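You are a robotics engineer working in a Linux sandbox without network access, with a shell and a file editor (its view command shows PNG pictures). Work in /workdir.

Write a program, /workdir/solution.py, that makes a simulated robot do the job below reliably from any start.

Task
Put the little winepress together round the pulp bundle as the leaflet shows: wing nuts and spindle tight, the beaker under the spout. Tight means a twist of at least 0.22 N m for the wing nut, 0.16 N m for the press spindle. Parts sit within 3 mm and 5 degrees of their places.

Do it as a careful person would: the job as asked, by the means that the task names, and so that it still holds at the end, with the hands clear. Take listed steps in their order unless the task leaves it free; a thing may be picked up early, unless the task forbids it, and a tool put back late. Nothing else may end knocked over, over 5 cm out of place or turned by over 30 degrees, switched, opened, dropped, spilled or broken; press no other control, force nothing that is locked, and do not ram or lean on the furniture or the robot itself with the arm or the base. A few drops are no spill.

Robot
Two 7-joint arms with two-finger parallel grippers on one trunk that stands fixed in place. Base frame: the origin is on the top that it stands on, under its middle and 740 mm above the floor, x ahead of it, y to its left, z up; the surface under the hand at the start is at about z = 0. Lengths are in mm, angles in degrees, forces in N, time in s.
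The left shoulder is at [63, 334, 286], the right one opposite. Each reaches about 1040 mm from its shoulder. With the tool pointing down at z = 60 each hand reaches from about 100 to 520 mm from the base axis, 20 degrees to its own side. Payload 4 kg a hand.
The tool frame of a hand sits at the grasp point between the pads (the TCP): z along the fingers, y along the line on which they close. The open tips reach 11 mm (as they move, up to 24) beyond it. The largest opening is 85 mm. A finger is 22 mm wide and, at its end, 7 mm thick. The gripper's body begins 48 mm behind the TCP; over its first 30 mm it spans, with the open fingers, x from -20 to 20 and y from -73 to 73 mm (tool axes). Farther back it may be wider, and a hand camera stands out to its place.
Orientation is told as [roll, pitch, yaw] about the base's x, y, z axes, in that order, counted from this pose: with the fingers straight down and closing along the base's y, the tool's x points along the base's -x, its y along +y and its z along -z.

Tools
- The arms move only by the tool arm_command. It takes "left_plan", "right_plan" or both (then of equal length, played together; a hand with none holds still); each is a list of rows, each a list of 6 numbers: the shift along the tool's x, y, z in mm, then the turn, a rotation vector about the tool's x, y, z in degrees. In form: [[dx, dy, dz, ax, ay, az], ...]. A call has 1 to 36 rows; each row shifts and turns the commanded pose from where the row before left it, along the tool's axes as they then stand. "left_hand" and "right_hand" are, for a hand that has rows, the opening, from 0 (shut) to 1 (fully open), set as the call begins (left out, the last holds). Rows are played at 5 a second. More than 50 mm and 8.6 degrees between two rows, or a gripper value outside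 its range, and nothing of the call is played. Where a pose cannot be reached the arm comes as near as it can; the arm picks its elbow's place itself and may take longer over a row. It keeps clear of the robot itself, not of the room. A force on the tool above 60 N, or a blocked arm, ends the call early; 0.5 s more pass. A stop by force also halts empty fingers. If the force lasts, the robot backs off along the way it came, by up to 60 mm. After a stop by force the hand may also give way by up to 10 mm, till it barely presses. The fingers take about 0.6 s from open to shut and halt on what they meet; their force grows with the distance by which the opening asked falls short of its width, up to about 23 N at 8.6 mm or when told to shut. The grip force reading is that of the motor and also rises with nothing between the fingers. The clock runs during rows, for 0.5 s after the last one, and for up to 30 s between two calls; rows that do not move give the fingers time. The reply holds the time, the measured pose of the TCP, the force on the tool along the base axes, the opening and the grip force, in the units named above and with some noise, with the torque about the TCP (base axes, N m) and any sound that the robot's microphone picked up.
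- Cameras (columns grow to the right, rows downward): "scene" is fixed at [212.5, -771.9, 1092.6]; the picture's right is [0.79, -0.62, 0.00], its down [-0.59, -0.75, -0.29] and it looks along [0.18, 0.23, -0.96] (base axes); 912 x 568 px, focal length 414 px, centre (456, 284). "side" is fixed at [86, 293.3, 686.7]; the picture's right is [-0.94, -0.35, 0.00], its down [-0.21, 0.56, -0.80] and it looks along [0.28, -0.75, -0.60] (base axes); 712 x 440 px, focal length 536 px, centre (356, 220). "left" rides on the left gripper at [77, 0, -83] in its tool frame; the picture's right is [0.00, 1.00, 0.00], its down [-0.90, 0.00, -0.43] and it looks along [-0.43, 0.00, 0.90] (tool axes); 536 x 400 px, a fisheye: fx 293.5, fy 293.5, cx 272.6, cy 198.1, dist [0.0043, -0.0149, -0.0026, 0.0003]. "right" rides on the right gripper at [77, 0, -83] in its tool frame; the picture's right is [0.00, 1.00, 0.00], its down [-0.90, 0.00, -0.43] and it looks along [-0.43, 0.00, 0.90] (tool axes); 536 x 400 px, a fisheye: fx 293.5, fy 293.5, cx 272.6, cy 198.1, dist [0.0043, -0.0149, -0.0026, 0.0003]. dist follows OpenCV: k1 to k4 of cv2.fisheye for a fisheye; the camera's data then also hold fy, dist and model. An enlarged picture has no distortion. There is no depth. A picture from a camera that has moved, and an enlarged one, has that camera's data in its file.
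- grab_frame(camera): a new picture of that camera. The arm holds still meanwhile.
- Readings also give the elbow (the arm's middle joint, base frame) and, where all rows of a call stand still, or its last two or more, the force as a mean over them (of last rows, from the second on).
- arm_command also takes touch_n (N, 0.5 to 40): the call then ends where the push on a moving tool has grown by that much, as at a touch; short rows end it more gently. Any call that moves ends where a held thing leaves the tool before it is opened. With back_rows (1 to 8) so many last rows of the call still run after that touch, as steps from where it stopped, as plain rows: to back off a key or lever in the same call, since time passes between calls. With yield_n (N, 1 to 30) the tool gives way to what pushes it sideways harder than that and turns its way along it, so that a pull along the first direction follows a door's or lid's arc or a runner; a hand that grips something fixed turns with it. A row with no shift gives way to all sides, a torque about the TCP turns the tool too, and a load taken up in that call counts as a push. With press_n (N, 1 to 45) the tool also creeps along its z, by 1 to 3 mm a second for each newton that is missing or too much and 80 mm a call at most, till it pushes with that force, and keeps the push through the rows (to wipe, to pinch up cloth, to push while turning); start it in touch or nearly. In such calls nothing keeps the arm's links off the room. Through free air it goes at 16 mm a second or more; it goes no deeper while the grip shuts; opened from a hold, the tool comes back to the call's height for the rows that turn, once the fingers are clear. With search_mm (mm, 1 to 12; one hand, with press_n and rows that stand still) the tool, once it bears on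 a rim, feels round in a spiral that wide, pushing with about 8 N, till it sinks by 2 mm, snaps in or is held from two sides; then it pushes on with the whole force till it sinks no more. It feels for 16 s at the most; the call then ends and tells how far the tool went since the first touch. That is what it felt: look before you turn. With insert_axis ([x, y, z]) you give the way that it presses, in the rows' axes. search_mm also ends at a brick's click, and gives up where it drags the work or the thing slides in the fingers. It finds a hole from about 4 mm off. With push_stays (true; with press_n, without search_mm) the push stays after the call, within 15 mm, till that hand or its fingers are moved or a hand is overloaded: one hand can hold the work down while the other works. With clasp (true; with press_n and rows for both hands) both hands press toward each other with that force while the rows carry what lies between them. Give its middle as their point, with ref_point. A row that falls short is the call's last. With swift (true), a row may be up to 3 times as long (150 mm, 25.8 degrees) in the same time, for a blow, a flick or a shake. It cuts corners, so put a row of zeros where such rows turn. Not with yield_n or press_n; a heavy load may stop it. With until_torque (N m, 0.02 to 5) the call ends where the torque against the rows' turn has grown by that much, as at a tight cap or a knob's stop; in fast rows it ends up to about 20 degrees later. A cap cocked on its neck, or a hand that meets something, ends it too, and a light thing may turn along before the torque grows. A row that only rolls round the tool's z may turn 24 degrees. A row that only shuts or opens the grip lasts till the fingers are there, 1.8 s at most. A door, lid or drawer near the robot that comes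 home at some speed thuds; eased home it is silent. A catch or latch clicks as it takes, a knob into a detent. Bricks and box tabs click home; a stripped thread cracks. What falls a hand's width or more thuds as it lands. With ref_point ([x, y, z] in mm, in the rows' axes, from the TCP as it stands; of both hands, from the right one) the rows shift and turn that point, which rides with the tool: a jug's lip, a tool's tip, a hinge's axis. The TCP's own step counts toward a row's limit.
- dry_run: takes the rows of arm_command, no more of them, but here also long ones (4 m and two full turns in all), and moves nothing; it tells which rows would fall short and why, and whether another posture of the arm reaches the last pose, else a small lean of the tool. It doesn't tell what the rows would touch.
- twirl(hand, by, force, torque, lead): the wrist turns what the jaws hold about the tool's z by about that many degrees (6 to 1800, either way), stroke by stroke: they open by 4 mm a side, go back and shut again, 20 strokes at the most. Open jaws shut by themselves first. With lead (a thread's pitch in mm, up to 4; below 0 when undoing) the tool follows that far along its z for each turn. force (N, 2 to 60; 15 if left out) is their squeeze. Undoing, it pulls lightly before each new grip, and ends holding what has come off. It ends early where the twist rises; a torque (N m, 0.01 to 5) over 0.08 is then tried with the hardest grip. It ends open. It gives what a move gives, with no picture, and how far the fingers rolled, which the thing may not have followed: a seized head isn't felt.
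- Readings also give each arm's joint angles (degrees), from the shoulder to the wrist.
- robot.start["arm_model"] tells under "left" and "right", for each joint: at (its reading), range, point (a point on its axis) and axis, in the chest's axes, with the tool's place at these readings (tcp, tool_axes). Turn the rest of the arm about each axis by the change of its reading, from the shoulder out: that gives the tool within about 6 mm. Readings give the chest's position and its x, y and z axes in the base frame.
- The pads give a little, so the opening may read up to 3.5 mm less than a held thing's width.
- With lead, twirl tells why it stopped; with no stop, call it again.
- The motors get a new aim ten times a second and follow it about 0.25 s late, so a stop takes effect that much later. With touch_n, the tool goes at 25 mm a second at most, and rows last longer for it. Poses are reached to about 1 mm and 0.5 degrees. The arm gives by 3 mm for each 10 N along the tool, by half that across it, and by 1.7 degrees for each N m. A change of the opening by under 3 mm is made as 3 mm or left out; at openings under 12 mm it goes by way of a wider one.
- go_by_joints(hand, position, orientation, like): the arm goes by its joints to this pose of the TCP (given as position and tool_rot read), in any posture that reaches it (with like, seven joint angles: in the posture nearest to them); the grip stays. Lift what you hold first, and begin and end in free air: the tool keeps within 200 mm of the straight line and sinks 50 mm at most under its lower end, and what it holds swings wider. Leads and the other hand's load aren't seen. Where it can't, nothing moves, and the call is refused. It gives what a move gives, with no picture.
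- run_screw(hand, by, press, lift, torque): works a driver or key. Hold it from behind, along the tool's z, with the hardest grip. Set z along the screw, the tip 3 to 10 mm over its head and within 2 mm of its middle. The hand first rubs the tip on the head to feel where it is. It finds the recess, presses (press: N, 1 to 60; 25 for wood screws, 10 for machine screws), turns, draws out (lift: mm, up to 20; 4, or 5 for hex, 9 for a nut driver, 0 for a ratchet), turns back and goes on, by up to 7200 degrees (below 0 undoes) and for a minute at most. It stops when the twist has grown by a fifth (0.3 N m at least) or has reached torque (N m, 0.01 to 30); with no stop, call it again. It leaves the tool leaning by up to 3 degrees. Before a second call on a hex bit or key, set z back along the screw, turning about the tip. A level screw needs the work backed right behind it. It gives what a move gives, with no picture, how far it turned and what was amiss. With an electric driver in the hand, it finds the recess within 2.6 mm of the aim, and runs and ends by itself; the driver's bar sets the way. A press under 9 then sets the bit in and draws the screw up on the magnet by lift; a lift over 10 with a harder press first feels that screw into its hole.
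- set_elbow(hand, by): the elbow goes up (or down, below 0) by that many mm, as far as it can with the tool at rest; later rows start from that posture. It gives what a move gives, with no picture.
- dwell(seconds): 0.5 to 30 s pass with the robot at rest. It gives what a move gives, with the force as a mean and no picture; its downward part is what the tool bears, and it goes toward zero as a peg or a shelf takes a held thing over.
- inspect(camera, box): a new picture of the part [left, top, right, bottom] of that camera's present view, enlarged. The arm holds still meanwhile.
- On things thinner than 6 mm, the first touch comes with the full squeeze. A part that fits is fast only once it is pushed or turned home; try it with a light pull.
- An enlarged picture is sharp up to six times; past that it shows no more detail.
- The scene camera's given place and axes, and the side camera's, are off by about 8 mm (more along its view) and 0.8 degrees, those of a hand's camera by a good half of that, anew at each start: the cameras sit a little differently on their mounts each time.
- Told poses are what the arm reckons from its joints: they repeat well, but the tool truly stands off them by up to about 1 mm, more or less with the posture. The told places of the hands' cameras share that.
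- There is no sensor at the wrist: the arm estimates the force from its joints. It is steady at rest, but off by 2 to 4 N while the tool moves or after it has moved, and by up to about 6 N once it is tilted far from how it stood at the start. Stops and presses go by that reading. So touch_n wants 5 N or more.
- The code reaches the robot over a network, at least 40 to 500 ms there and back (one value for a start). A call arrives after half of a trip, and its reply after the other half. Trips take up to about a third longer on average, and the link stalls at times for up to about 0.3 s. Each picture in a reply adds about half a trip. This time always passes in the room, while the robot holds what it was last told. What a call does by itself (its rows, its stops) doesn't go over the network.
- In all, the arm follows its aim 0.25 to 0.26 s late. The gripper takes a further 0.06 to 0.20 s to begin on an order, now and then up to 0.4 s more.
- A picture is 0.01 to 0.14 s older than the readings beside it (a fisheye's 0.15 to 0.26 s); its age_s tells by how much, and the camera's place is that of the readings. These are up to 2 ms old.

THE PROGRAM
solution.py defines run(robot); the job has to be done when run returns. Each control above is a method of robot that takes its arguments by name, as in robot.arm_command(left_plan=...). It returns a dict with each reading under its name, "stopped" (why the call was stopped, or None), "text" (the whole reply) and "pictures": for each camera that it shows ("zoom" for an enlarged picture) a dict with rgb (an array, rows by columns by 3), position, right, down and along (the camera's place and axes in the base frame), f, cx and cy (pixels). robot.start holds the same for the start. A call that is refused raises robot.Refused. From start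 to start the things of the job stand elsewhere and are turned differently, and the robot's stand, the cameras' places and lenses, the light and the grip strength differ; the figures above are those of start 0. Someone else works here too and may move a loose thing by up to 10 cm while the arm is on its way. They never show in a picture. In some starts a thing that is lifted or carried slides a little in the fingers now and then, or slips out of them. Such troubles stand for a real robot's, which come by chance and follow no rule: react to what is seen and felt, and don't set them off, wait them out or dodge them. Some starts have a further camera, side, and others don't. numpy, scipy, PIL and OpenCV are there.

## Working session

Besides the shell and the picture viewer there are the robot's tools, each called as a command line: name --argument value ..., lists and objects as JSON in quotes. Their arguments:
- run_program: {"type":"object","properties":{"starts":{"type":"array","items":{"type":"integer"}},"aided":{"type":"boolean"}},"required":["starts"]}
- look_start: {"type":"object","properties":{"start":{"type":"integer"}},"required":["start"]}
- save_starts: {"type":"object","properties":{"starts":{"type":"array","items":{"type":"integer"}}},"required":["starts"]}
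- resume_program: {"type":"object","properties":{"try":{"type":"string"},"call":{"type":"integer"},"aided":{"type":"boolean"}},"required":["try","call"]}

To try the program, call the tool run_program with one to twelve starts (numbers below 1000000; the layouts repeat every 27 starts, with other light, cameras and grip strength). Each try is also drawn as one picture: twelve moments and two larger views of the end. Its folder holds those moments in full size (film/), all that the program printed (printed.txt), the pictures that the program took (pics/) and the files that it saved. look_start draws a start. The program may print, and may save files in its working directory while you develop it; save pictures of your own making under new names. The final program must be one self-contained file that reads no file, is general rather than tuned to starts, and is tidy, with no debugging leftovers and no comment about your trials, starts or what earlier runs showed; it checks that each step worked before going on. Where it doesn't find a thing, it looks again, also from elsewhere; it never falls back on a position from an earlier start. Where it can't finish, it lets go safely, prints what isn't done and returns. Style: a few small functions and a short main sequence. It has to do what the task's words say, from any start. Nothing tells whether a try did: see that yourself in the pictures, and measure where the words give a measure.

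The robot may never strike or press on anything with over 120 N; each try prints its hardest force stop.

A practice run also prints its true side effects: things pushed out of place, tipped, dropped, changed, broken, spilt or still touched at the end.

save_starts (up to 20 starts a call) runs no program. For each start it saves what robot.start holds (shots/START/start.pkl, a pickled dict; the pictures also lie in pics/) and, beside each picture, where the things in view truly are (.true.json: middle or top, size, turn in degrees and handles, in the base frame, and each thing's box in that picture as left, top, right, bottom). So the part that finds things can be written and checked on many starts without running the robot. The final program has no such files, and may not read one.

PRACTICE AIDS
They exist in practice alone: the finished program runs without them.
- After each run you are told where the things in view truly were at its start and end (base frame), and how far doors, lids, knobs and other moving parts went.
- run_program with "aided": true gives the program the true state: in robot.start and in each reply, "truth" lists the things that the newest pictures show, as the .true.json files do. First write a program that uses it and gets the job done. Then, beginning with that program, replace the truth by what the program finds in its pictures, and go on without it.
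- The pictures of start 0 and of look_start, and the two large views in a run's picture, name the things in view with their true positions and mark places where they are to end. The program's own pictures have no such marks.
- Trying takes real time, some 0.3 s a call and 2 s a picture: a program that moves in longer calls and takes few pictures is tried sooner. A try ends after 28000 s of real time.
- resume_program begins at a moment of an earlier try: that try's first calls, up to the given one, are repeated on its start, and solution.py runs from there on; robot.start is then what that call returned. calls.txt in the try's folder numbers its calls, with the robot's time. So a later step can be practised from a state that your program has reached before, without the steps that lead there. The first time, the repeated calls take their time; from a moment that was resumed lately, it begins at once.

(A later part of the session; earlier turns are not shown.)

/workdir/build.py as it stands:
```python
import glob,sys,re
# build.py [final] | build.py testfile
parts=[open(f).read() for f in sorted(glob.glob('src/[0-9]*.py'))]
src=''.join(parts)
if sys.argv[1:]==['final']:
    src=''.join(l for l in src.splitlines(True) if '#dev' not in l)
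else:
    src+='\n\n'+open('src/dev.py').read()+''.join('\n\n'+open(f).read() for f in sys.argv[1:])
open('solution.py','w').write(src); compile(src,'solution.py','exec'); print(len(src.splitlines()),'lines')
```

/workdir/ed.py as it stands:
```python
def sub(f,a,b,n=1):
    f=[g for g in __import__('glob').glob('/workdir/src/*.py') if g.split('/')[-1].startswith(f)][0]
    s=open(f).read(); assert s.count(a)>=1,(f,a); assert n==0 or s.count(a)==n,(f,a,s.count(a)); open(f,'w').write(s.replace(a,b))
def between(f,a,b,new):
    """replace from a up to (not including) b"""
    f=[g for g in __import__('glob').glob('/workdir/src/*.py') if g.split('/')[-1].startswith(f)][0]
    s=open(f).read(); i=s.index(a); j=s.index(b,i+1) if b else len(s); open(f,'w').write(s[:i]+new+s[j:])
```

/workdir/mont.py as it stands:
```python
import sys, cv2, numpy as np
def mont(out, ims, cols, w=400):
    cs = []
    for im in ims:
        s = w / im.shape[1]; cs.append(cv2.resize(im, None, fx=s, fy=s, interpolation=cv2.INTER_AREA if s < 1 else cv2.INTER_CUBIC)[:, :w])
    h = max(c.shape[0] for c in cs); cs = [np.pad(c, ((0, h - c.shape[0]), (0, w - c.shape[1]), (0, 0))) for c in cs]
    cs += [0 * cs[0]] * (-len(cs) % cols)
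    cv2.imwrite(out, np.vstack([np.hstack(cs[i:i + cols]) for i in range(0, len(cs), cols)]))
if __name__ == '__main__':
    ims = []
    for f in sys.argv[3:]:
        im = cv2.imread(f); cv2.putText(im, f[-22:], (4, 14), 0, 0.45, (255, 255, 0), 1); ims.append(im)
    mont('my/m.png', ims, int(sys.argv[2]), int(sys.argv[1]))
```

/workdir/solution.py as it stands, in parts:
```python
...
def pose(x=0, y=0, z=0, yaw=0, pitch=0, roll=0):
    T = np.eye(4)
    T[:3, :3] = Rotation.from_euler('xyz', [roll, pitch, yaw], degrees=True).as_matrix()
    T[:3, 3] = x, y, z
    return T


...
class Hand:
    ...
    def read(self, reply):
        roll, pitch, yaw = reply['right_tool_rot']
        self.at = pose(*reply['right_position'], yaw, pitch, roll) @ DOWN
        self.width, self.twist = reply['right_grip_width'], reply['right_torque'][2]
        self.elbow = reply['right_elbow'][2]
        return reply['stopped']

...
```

View /workdir/my/search051.png

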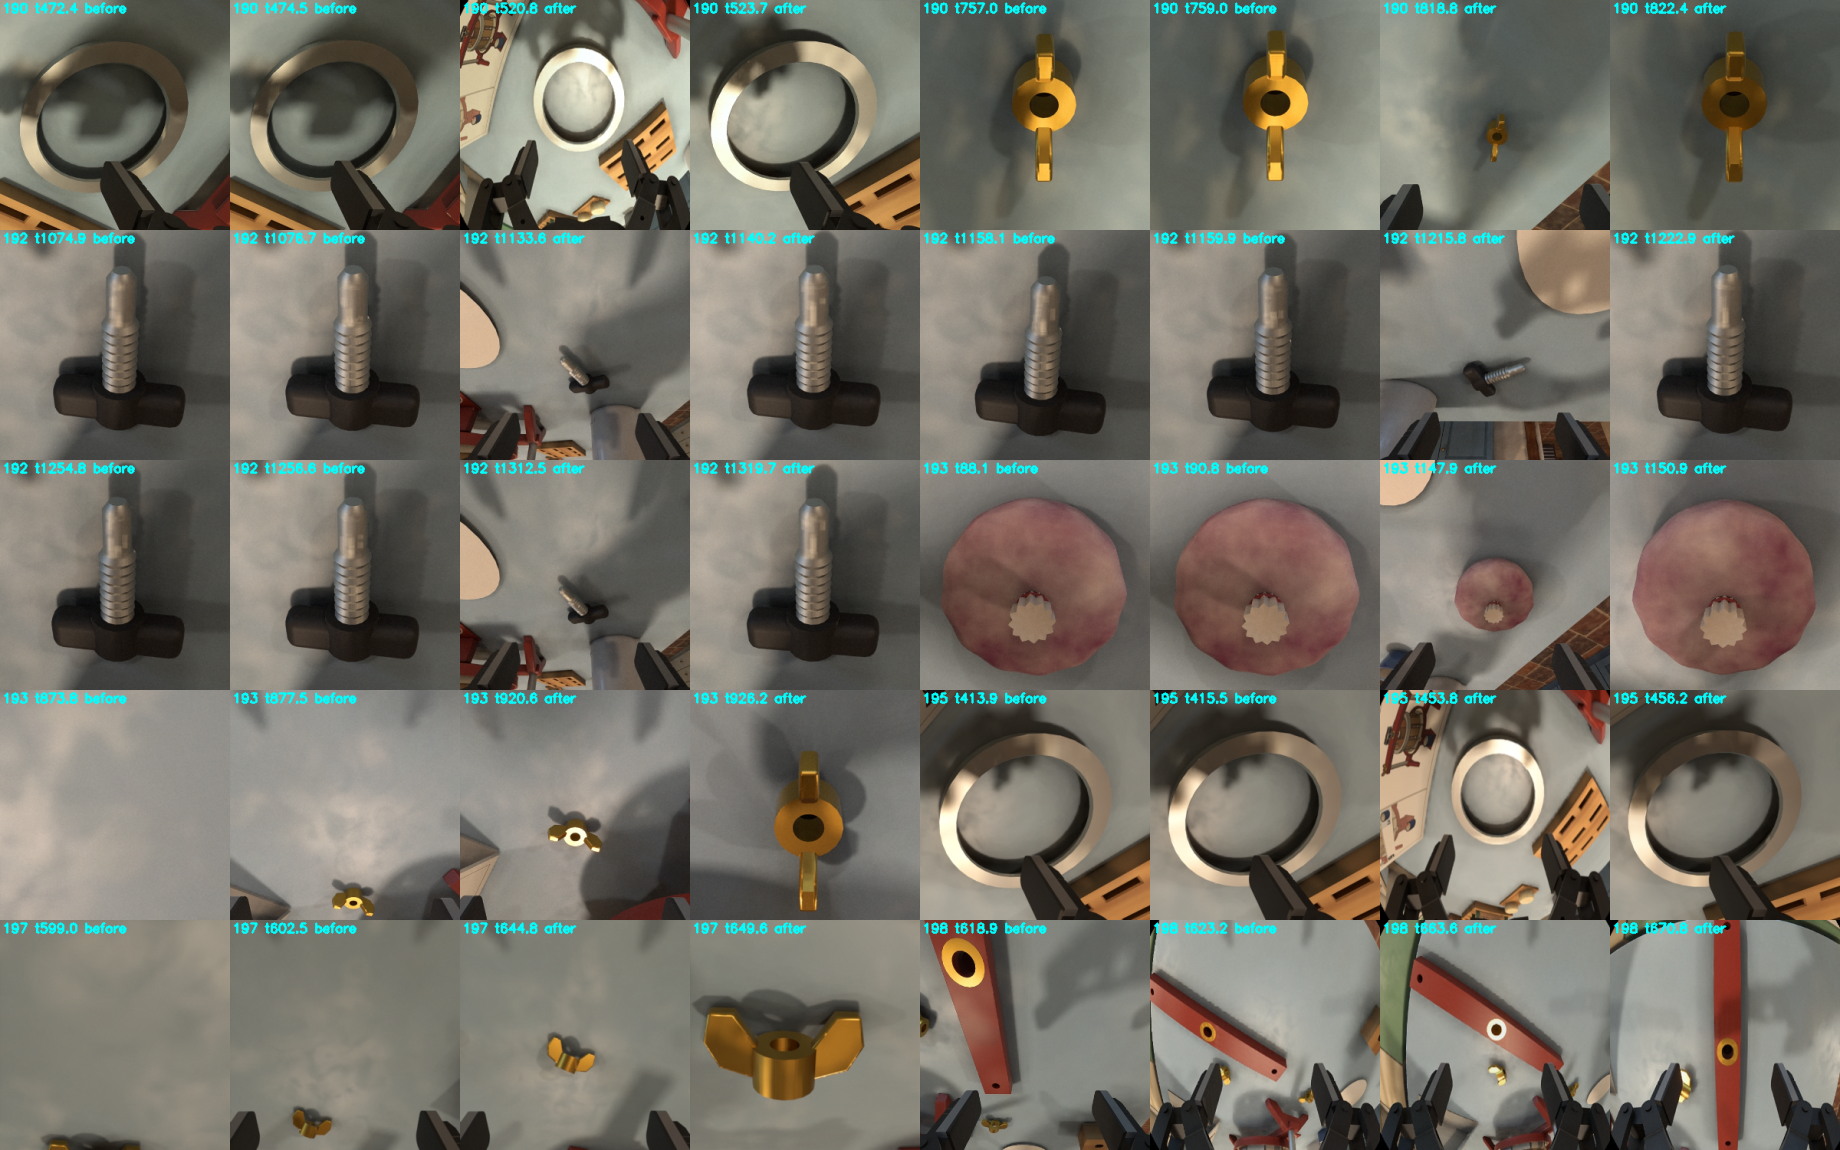

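```bash
cd /workdir; python3 - <<'EOF'
import cv2, numpy as np, glob, re
from mont import mont
ims=[]
s=192
L=[l.split() for l in open(f'runs/051_start{s}/calls.txt')]
pc=[(int(l[0]),float(l[1]),l[3]) for l in L if l[3] in('grab_frame','inspect')]
files=[f for f in sorted(glob.glob(f'runs/051_start{s}/pics/*.png'),key=lambda f:int(f.split('/')[-1].split('_')[0])) if not f.split('/')[-1].startswith('000')]
for p,f in zip(pc,files):
    if p[1]>985 and p[2]=='inspect':
        im=cv2.resize(cv2.imread(f),(300,300)); cv2.putText(im,f't{p[1]}',(3,16),0,0.6,(255,255,0),2); ims.append(im)
mont('my/s192.png',ims,9,200); print(len(ims))
EOF
cmp solution.py final_051.py && cmp solution.py runs/051_start199/solution.py && echo same; grep -n "#" solution.py | grep -v "# ------" | cut -c1-200 | grep -i "start\|run\|trial\|earlier\|debug\|todo"; python3 - <<'EOF'
import ast,re
src=open('/workdir/solution.py').read(); t=ast.parse(src)
names=[n.name for n in ast.walk(t) if isinstance(n,(ast.FunctionDef,ast.ClassDef))]+[x.id for n in t.body if isinstance(n,ast.Assign) for g in n.targets for x in ast.walk(g) if isinstance(x,ast.Name)]
print('unused:',[n for n in set(names) if len(re.findall(r'\b'+n+r'\b',src))<2 and not n.startswith('__')])
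EOF
```

```text
39
same
1590:        shift = ((start + hand.at) / 2 - free)[:2, 3]  # a hand that is off the axis is drawn round it
unused: ['run']
```

View /workdir/my/s192.png

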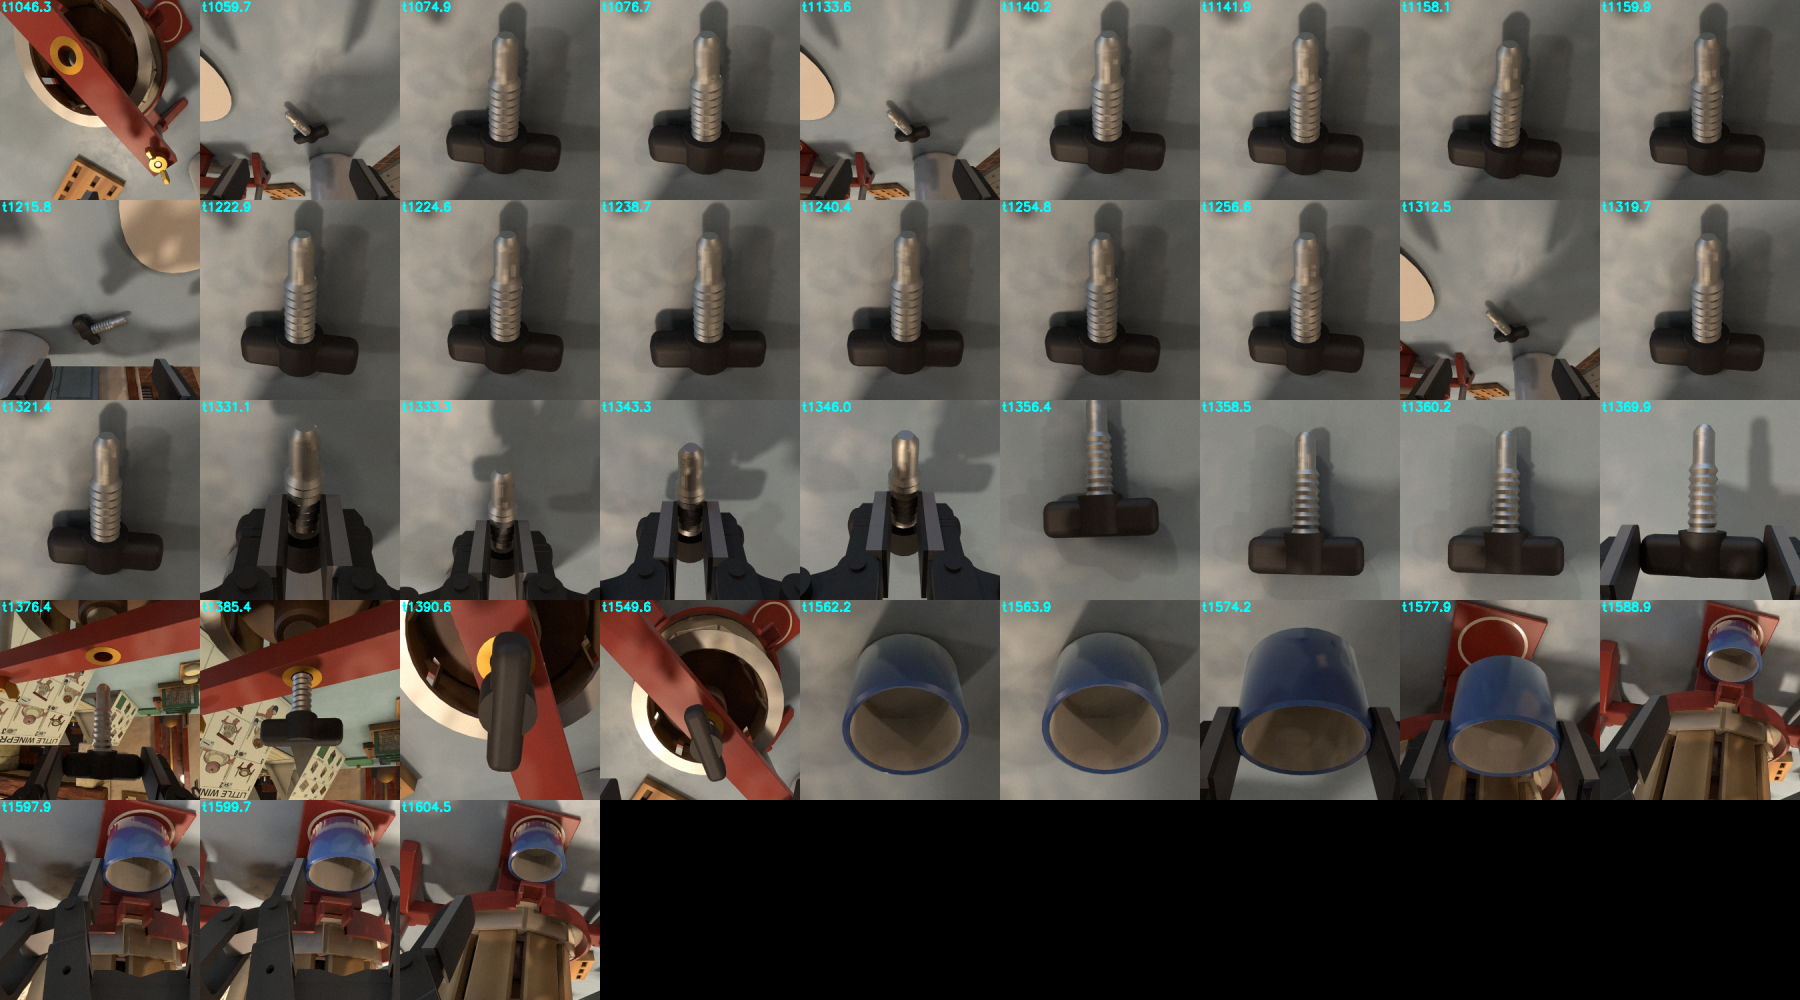

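```bash
cd /workdir; awk '($2>1070 && $2<1092)||($2>1139 && $2<1176)||($2>1222&&$2<1272)||($2>1318&&$2<1335){printf "%s:%s ",$2,substr($4,1,5)} END{print ""}' runs/051_start192/calls.txt; grep -n "spindle" src/35_parts.py src/20_shapes.py | cut -c1-200; sed -n 35,140p src/55_grips.py; grep -h "^grip spindle" runs/050_*/log.txt runs/047_*/log.txt | awk '{print $3, $NF}' | sort | uniq -c
```

```text
1071.2:arm_c 1073.5:dry_r 1074.7:arm_c 1074.9:inspe 1076.5:arm_c 1076.7:inspe 1078.2:arm_c 1079.7:arm_c 1083.1:arm_c 1084.4:arm_c 1085.9:arm_c 1086.2:dry_r 1090.7:arm_c 1090.9:grab_ 1091.2:dry_r 1140.0:arm_c 1140.2:inspe 1141.7:arm_c 1141.9:inspe 1143.3:arm_c 1144.7:arm_c 1147.8:arm_c 1149.0:arm_c 1151.0:arm_c 1152.9:arm_c 1154.4:arm_c 1156.7:dry_r 1157.9:arm_c 1158.1:inspe 1159.6:arm_c 1159.9:inspe 1161.4:arm_c 1162.8:arm_c 1166.2:arm_c 1167.1:arm_c 1168.9:arm_c 1170.4:arm_c 1170.8:dry_r 1174.7:arm_c 1174.9:grab_ 1175.3:dry_r 1222.8:arm_c 1222.9:inspe 1224.4:arm_c 1224.6:inspe 1226.1:arm_c 1227.4:arm_c 1230.7:arm_c 1231.6:arm_c 1233.4:arm_c 1234.9:arm_c 1237.2:dry_r 1238.5:arm_c 1238.7:inspe 1240.2:arm_c 1240.4:inspe 1241.9:arm_c 1243.8:arm_c 1247.1:arm_c 1248.0:arm_c 1249.9:arm_c 1251.4:arm_c 1253.4:dry_r 1254.7:arm_c 1254.8:inspe 1256.4:arm_c 1256.6:inspe 1258.0:arm_c 1259.5:arm_c 1262.8:arm_c 1264.0:arm_c 1265.6:arm_c 1266.0:dry_r 1270.4:arm_c 1270.6:grab_ 1271.0:dry_r 1319.3:arm_c 1319.7:inspe 1321.2:arm_c 1321.4:inspe 1322.8:arm_c 1324.3:arm_c 1327.4:arm_c 1328.6:arm_c 1330.9:arm_c 1331.1:inspe 1331.9:dry_r 1333.2:arm_c 1333.3:inspe 
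src/35_parts.py:80:    Kind('spindle', SPINDLE, 0.23, (ANY, (0.11, 0.12), (-0.95, 0.25)), box((-22, -11, 0, 11, 22), (0,), (60,)), 180,
src/35_parts.py:92:HOLDERS = {'stave': ('rack', POCKETS), 'spindle': ('block', IN_BLOCK)}
src/35_parts.py:94:         'beam': [pose(z=172)], 'nut': STUDS, 'spindle': [pose(z=169)], 'beaker': [UNDER_SPOUT]}
src/35_parts.py:95:THREADS = {'nut': (1.25, 7.5), 'spindle': (1.75, 10.5)}  # the pitch, and how far below its seat the part is tight
src/20_shapes.py:152:def spindle_shape():
src/20_shapes.py:174:PRESS, STAVE, BEAM, NUT, SPINDLE = press_shape(), stave_shape(), beam_shape(), nut_shape(), spindle_shape()
def grips(kind, pinches, X):
    """The tool poses from which a part at X can be pinched, each with the width to expect."""
    for frame, width, depth, most in pinches:
        C = X @ frame
        most = 10 if abs(C[2, 1]) > 0.23 else most  # the corner of a leaning pad misses a slanting part
        for side, lean in product((1, -1) if abs(C[2, 1]) < 0.45 else (), range(-most, most + 1, 5)):
            level = pose(*C[:3, 3], bearing(side * C[:3, 1]) - 90)
            sin, cos = abs(np.sin(np.radians(lean))), np.cos(np.radians(lean))
            x = min(0.15 * abs(lean), 11 - depth * sin)  # towards the lower corner of the leaning pad
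            z = finger_reach(width) - (depth - (11 - x) * sin) / cos
            T = level @ pose(pitch=lean) @ DOWN @ pose(x * np.sign(lean), 0, -z)
            sight = (C - T @ View.mount)[:3, 3]
            if abs(sight @ X[:3, 2]) <= np.cos(np.radians(kind.askance)) * norm(sight):
                yield T, width


def effort(T, room, width, aside, rise):
    """How awkward it is to work at tool poses T and to get away from them; infinite where it can't be done."""
    cost = strain(T) + 0.5 * strain(aside @ raised(T, rise)) + ((180 - tilt(T)) / 45) ** 2
    cost[tilt(T) < 112] = np.inf
    points, fine = np.vstack([gripper(round(w)).skin for w in (width, width + CLEARANCE)]), np.isfinite(cost)
    tips, body, T = points[points[:, 2] > -12], points[points[:, 2] <= -12], T[fine]
    barred = (room.hits(raised(T, 8), tips) | room.hits(raised(T, -3), body)
              | room.hits(aside @ raised(T, HOVER - 3), gripper(85).skin))
    arm = np.linspace(SHOULDER, (T @ pose(z=-HAND))[:, :3, 3], 16)[5:]
    close = room.hits(T, body[body[:, 2] < -45], wide=True) + 2 * (arm[..., 2] - 55 < room.height(arm, True)).any(0)
    cost[fine] += np.where(barred, np.inf, close)
    return cost


def easiest_seat(bench, job, hold, width, room):
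    """The cost of the easiest seat of a job for a part that is held like that, and that seat."""
    key = job, width, *hold.round(2).flat
    if key not in room.easiest:
        goals = job.release(bench, job.seats)
        T = goals @ inv(hold)
        costs = job.extra + effort(T, room, width, bench.aside(goals[0]), job.rise) + abs(joints(T)[6]) / 300
        costs += 2 * job.on_table * (np.maximum(strain(T), strain(raised(T, job.rise))) > 0.6)  # the hold may shift
        room.easiest[key] = costs.min(), job.seats[costs.argmin()]
    return room.easiest[key]


def best_grip(bench, part, X, job, room):
    """The easiest grip that takes a part from X to a seat of the job; grips tried before count as harder."""
    kind, best = part.kind, Grip(np.inf, None, None, job, None)
    options = list(grips(kind, kind.pinches + kind.weak * job.on_table, X))
    for width in dict.fromkeys(width for _, width in options):
        T = np.array([T for T, w in options if w == width])
        cost = effort(T, room, width, bench.aside(X), HOVER) + norm(gap(bench.hand.aim, T)[:, 3:], axis=1) / 300
        cost += sum(norm(gap(failed, T)[:, 3:], axis=1) < 12 for failed in part.tried)
        for i in np.argsort(cost):
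            if cost[i] < best.cost:
                more, seat = easiest_seat(bench, job, inv(T[i]) @ X, width, room)
                best = min(best, Grip(cost[i] + more, T[i], width, job, seat), key=lambda grip: grip.cost)
        if best.cost < np.inf:
            break
    return best


def stops(bench, part, room):
    """Where a part can be set down to be gripped anew: first upright, then lying."""
    def on_table(rest, cant=np.eye(4)):
        poses = [pose(*spot[:2], 0, yaw) @ rest for spot in spots for yaw in range(0, 360, 30)]
        free = [X for X in poses if not room.hits(raised(X, 16), skin, wide=True)]
        return Job(free[:60], 25, 8, drop=2, cant=cant, on_table=True)

    kind, skin = part.kind, part.kind.shape.skin
    vacated = [X[:3, 3] for name in ('hoop', 'follower', 'beam') for X in bench.all(name)[0].homes]
    spots = sorted((part.centre, *vacated, *bench.open_spots), key=lambda spot: norm(spot - part.centre))
    upright = [on_table(pose())]
    if kind.name == 'stave':
        pockets = [X for pocket in POCKETS for X in spun(bench.all('rack')[0].X @ pocket, 180)]
        upright.insert(0, Job([X for X in pockets if not room.hits(raised(X, 35), skin)], 35, 10, on_table=True))
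    if kind.name == 'nut':  # it rights itself from such a tilt
        upright += [on_table(pose(), pose(z=4, roll=roll)) for roll in (25, -25)]
    if kind.name == 'spindle':
        upright = [Job(spun(bench.all('block')[0].X @ IN_BLOCK[0], 30), 45, 14, on_table=True)]
    lying = [on_table(rest) for rest in kind.rests + kind.falls if tilt(rest) > 45]
    return [stop for stop in upright + lying if len(stop.seats)]


def plan_drag(bench, part, room):
    """The tool pose at which to touch a part on its top, and the shift that takes it most into the open."""
    def crowding(shift):
        way = placed(step(np.outer(np.arange(1, 7) / 6, gap(np.eye(4), shift))), skin + (0, 0, 3))
        return (5 * (way[..., 2] < room.height(way)).mean() + (way[-1, :, 2] + 13 < room.height(way[-1], True)).mean()
                + abs(norm(way[-1, :, :2].mean(0) - SHOULDER[:2]) - 400) / 500)

    skin, ends = part.skin, np.ptp(part.kind.shape.skin, axis=0)
    along = part.X[:2, ends.argmax()] * max(0, ends.max() / 2 - 15)
    T = np.array([pose(*part.centre[:2] + share * along, skin[:, 2].max(), yaw, lean) @ DOWN @ pose(z=-finger_reach(0))
                  for share, yaw, lean in product((0, 1, -1), range(0, 360, 20), (0, 15, -15, 30, -30))])
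    first = effort(T, room, 0, np.eye(4), HOVER) + np.arange(len(T)) / len(T) / 5
    for shift in sorted((pose(*way) for way in circle(70, 0, corners=16)), key=crowding)[:6]:
        costs = first + effort(shift @ T, room, 0, np.eye(4), HOVER)
        if np.isfinite(costs).any():
            return T[costs.argmin()], shift
    raise Lost(f'the {part.kind.name} lies out of reach')


def plan(bench, part, job):
    """The grip for the job itself, or else for a stop on the way to it; None if there is neither."""
    room, further = Room(bench.things(part)), [job]
    grip = best_grip(bench, part, part.X, job, room)
    for stop in stops(bench, part, room) if grip.T is None else ():
        costs = norm(stop.seats[:, :2, 3] - part.centre[:2], axis=1) / 200 + np.min(
     25 direct 56
      4 stop 13
      1 stop 16
      5 stop 56
      1 stop None
```

```bash
cd /workdir; sed -n 76,86p src/35_parts.py; sed -n 152,172p src/20_shapes.py; for f in $(grep -l "^grip spindle stop.* 13$" runs/04[0-9]_*/log.txt runs/050_*/log.txt); do echo "== $f $(grep -c '^grip spindle stop.* 13$' $f)"; grep -A9 "^grip spindle stop.* 13$" $f | grep -v "travel" | cut -c1-130 | grep "grip\|locate\|right_hand': 0.0"; done 2>/dev/null | head -70
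```

```text
         rests=[pose(z=4.5, roll=90)], falls=[pose(z=17, pitch=90), pose()], slack=1, askance=18),
    Kind('beaker', BEAKER, 0.26, ((60, 55), (0.08, 0.1), (-0.42, 0.25)), circle(22, 34, corners=12), 0,
         all_round(pose(z=30), 48, 6, 45) + all_round(pose(0, 22.7, 32), 5, 6, 45, over=360),
         falls=[pose(z=23.1, roll=87.4)], side_tint=((112, 25), (0.3, 0.12), ANY)),
    Kind('spindle', SPINDLE, 0.23, (ANY, (0.11, 0.12), (-0.95, 0.25)), box((-22, -11, 0, 11, 22), (0,), (60,)), 180,
         [(pose(z=60.5, yaw=90), 56, 8, 50)],
         [(pose(z=37, yaw=90), 13, 7, 45), (pose(z=58), 21.5, 7, 45)]
         + [(pose(x, 0, 60.5, roll=90), 16, 7, 15) for x in (-21, 21)],
         rests=[pose(z=11, roll=90)], falls=[pose(z=68.5, roll=180), pose(z=3, pitch=64.5)],
         slack=1.5, roll=3, askance=30),
    Kind('nut', NUT, 0.25, ((-67, 10), (0.65, 0.25), ANY), [(-17, 0, 14), (0, 0, 6), (17, 0, 14)], 180,
def spindle_shape():
    bar = np.vstack([box((-x, x), (-y, y), (60.5 - z, 60.5 + z))
                     for x, y, z in ((27.6, 3.6, 4.6), (24.2, 6.6, 4.8), (23.5, 3.8, 8), (26.5, 5.6, 6.9))])
    pilot = np.vstack([rod(2.7, 0, 1), rod(5.2, 3.7, 21)])
    shape = Shape([bar, pilot, rod(6.7, 21, 49.5), rod(10.9, 49.5, 67.5)], spacing=1.5)
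    tip = shape.creases[shape.creases[:, 2] < 4]
    shape.creases = np.vstack([shape.creases] + [tip] * 4)  # only the tip shows a swing about the handle
    return shape


def leaflet_shape():
    def across(*profile):
        return np.array([(x, y, z) for x, z in profile for y in (-210, 210)])

    slices = [across((x, 0), (x, 1.725 * x), (x + 25, 1.725 * (x + 25)), (x + 25, 0)) for x in range(0, 125, 25)]
    sheet = across((0, 0), (149, 257))[[3, 1, 0, 2]]
    return Shape([], [sheet], slices + [across((125, 0), (125, 216), (149, 257), (240, 0))], 10)


SLOTS = [pose(yaw=40 * k - 160) @ pose(0, 59.5, 58) for k in range(9)]
STUDS = [pose(x, 0, 197.5) for x in (-125, 125)]
== runs/041_start111/log.txt 1
grip spindle stop 2.91 [ 128.2 -484.3   31.4    0.   -20.   124.3] 13
locate spindle 0.32 [ 147.1 -511.8   13.1   91.3    7.  -144.9] moved [-0.3  0.5 -0.3  0.1  0.9  1.5]
locate spindle 0.35 [ 147.5 -512.    13.6   91.4    8.2 -145. ] moved [-0.2  0.5 -0.4  0.2 -0.2 -1.3]
== runs/042_start120/log.txt 1
grip spindle stop 5.44 [ 293.5 -688.1   30.3    0.   -25.   -84.9] 13
locate spindle 0.37 [ 297.6 -728.2   17.3   95.3   -2.2 -174. ] moved [ 0.   5.7  1.6  3.8  0.7 -2.9]
locate spindle 0.4 [ 297.7 -727.4   17.5   94.5   -4.9 -174.5] moved [-0.1  0.3  0.7 -0.8 -0.2  2.7]
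== runs/043_start131/log.txt 1
grip spindle stop 4.76 [ 358.5 -785.2   27.7   -0.    35.   139.9] 13
locate spindle 0.3 [ 393.7 -809.4   10.    89.4    2.7 -128.4] moved [-4.2  2.7  1.6  1.5  1.7 -0.5]
locate spindle 0.32 [ 393.2 -809.4   10.2   88.6    5.  -128.6] moved [ 0.3  0.2  0.4 -0.8 -0.2 -2.3]
== runs/043_start138/log.txt 2
grip spindle stop 0.95 [ 126.8 -485.2   29.1   -0.   -20.   121.9] 13
locate spindle 0.37 [ 148.  -509.8   11.9   90.9   -0.5 -146.2] moved [-5.1  1.3  1.  -0.2  1.9  4.5]
locate spindle 0.37 [ 148.1 -509.8   11.9   91.    -0.2 -146.2] moved [-0.1 -0.  -0.   0.   0.1 -0.2]
grip spindle stop 1.92 [ 129.7 -482.3   30.8    0.   -20.   123.8] 13
locate spindle 0.27 [ 152.6 -518.8   10.6   91.1    0.8 -146.8] moved [  1.3  -1.5 -10.    0.1  -0.7  -1. ]
grip spindle stop 3.57 [ 120.6 -469.8   23.7    0.   -20.   123.2] 56
locate spindle 0.28 [ 152.  -518.4   11.2   93.2    5.6 -150. ] moved [ 0.3  0.7  0.6  2.2 -3.3 -4.7]
== runs/043_start147/log.txt 1
grip spindle stop 5.72 [ 294.3 -687.2   30.8    0.   -25.   -84.6] 13
locate spindle 0.39 [ 298.2 -728.6   17.3   94.8   -5.8 -174.6] moved [ 1.   4.2  0.2  2.  -0.3 -3.1]
locate spindle 0.4 [ 298.2 -728.    17.5   94.7   -5.4 -174.7] moved [ 0.   0.2  0.6 -0.1 -0.1 -0.5]
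== runs/047_start174/log.txt 1
grip spindle stop 5.81 [ 293.1 -685.8   32.1   -0.   -25.   -85.3] 13
locate spindle 0.42 [ 298.2 -728.7   17.7   94.6   -4.7 -174.7] moved [-0.6  3.7 -1.4  2.   0.2 -5.1]
locate spindle 0.43 [ 298.3 -728.7   17.6   94.7   -4.7 -174.7] moved [-0.1 -0.2  0.1  0.1  0.   0.1]
== runs/050_start178/log.txt 1
grip spindle stop 3.86 [ 367.2 -514.5   28.6    0.   -25.   126.8] 13
locate spindle 0.39 [ 338.2 -480.2   11.5   90.     2.    39.1] moved [-2.7  2.  -2.8 -0.7  2.3  0.1]
locate spindle 0.45 [ 338.8 -480.6   11.6   89.4    2.5   38.8] moved [ 0.2  0.2  0.7 -0.5 -0.2 -0.5]
== runs/050_start185/log.txt 1
grip spindle stop 4.65 [ 356.  -783.    26.7    0.    35.   139.5] 13
locate spindle 0.33 [ 391.1 -809.    10.1   89.     6.1 -128. ] moved [-3.1  4.4  0.7  1.9  2.6 -4.3]
locate spindle 0.34 [ 390.9 -809.1    9.8   87.6   11.1 -128.3] moved [ 0.2 -0.3  0.1 -1.4 -0.1 -5.1]
== runs/050_start186/log.txt 1
grip spindle stop 3.04 [ 452.7 -778.9   24.9    0.    45.  -126.7] 13
locate spindle 0.31 [ 479.9 -738.6    7.8   92.4   -1.4  -36.9] moved [-2.3 -0.2 -2.1  0.8 -0.   3.1]
locate spindle 0.35 [ 479.7 -738.3    7.9   92.1   -1.2  -37. ] moved [-0.3  0.  -0.2 -0.3 -0.1 -0.2]
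```

```bash
cd /workdir; python3 - <<'EOF'
exec(open('ed.py').read())
sub('35', "[(pose(z=37, yaw=90), 13, 7, 45),", "[(pose(z=34, yaw=90), 13, 7, 45),")
EOF
python3 build.py final; cp solution.py final_052.py; rm -rf src_052; cp -r src src_052; diff final_051.py final_052.py; python3 -c "import solution"
```

```text
1650 lines
535c535
<          [(pose(z=37, yaw=90), 13, 7, 45), (pose(z=58), 21.5, 7, 45)]
---
>          [(pose(z=34, yaw=90), 13, 7, 45), (pose(z=58), 21.5, 7, 45)]
```

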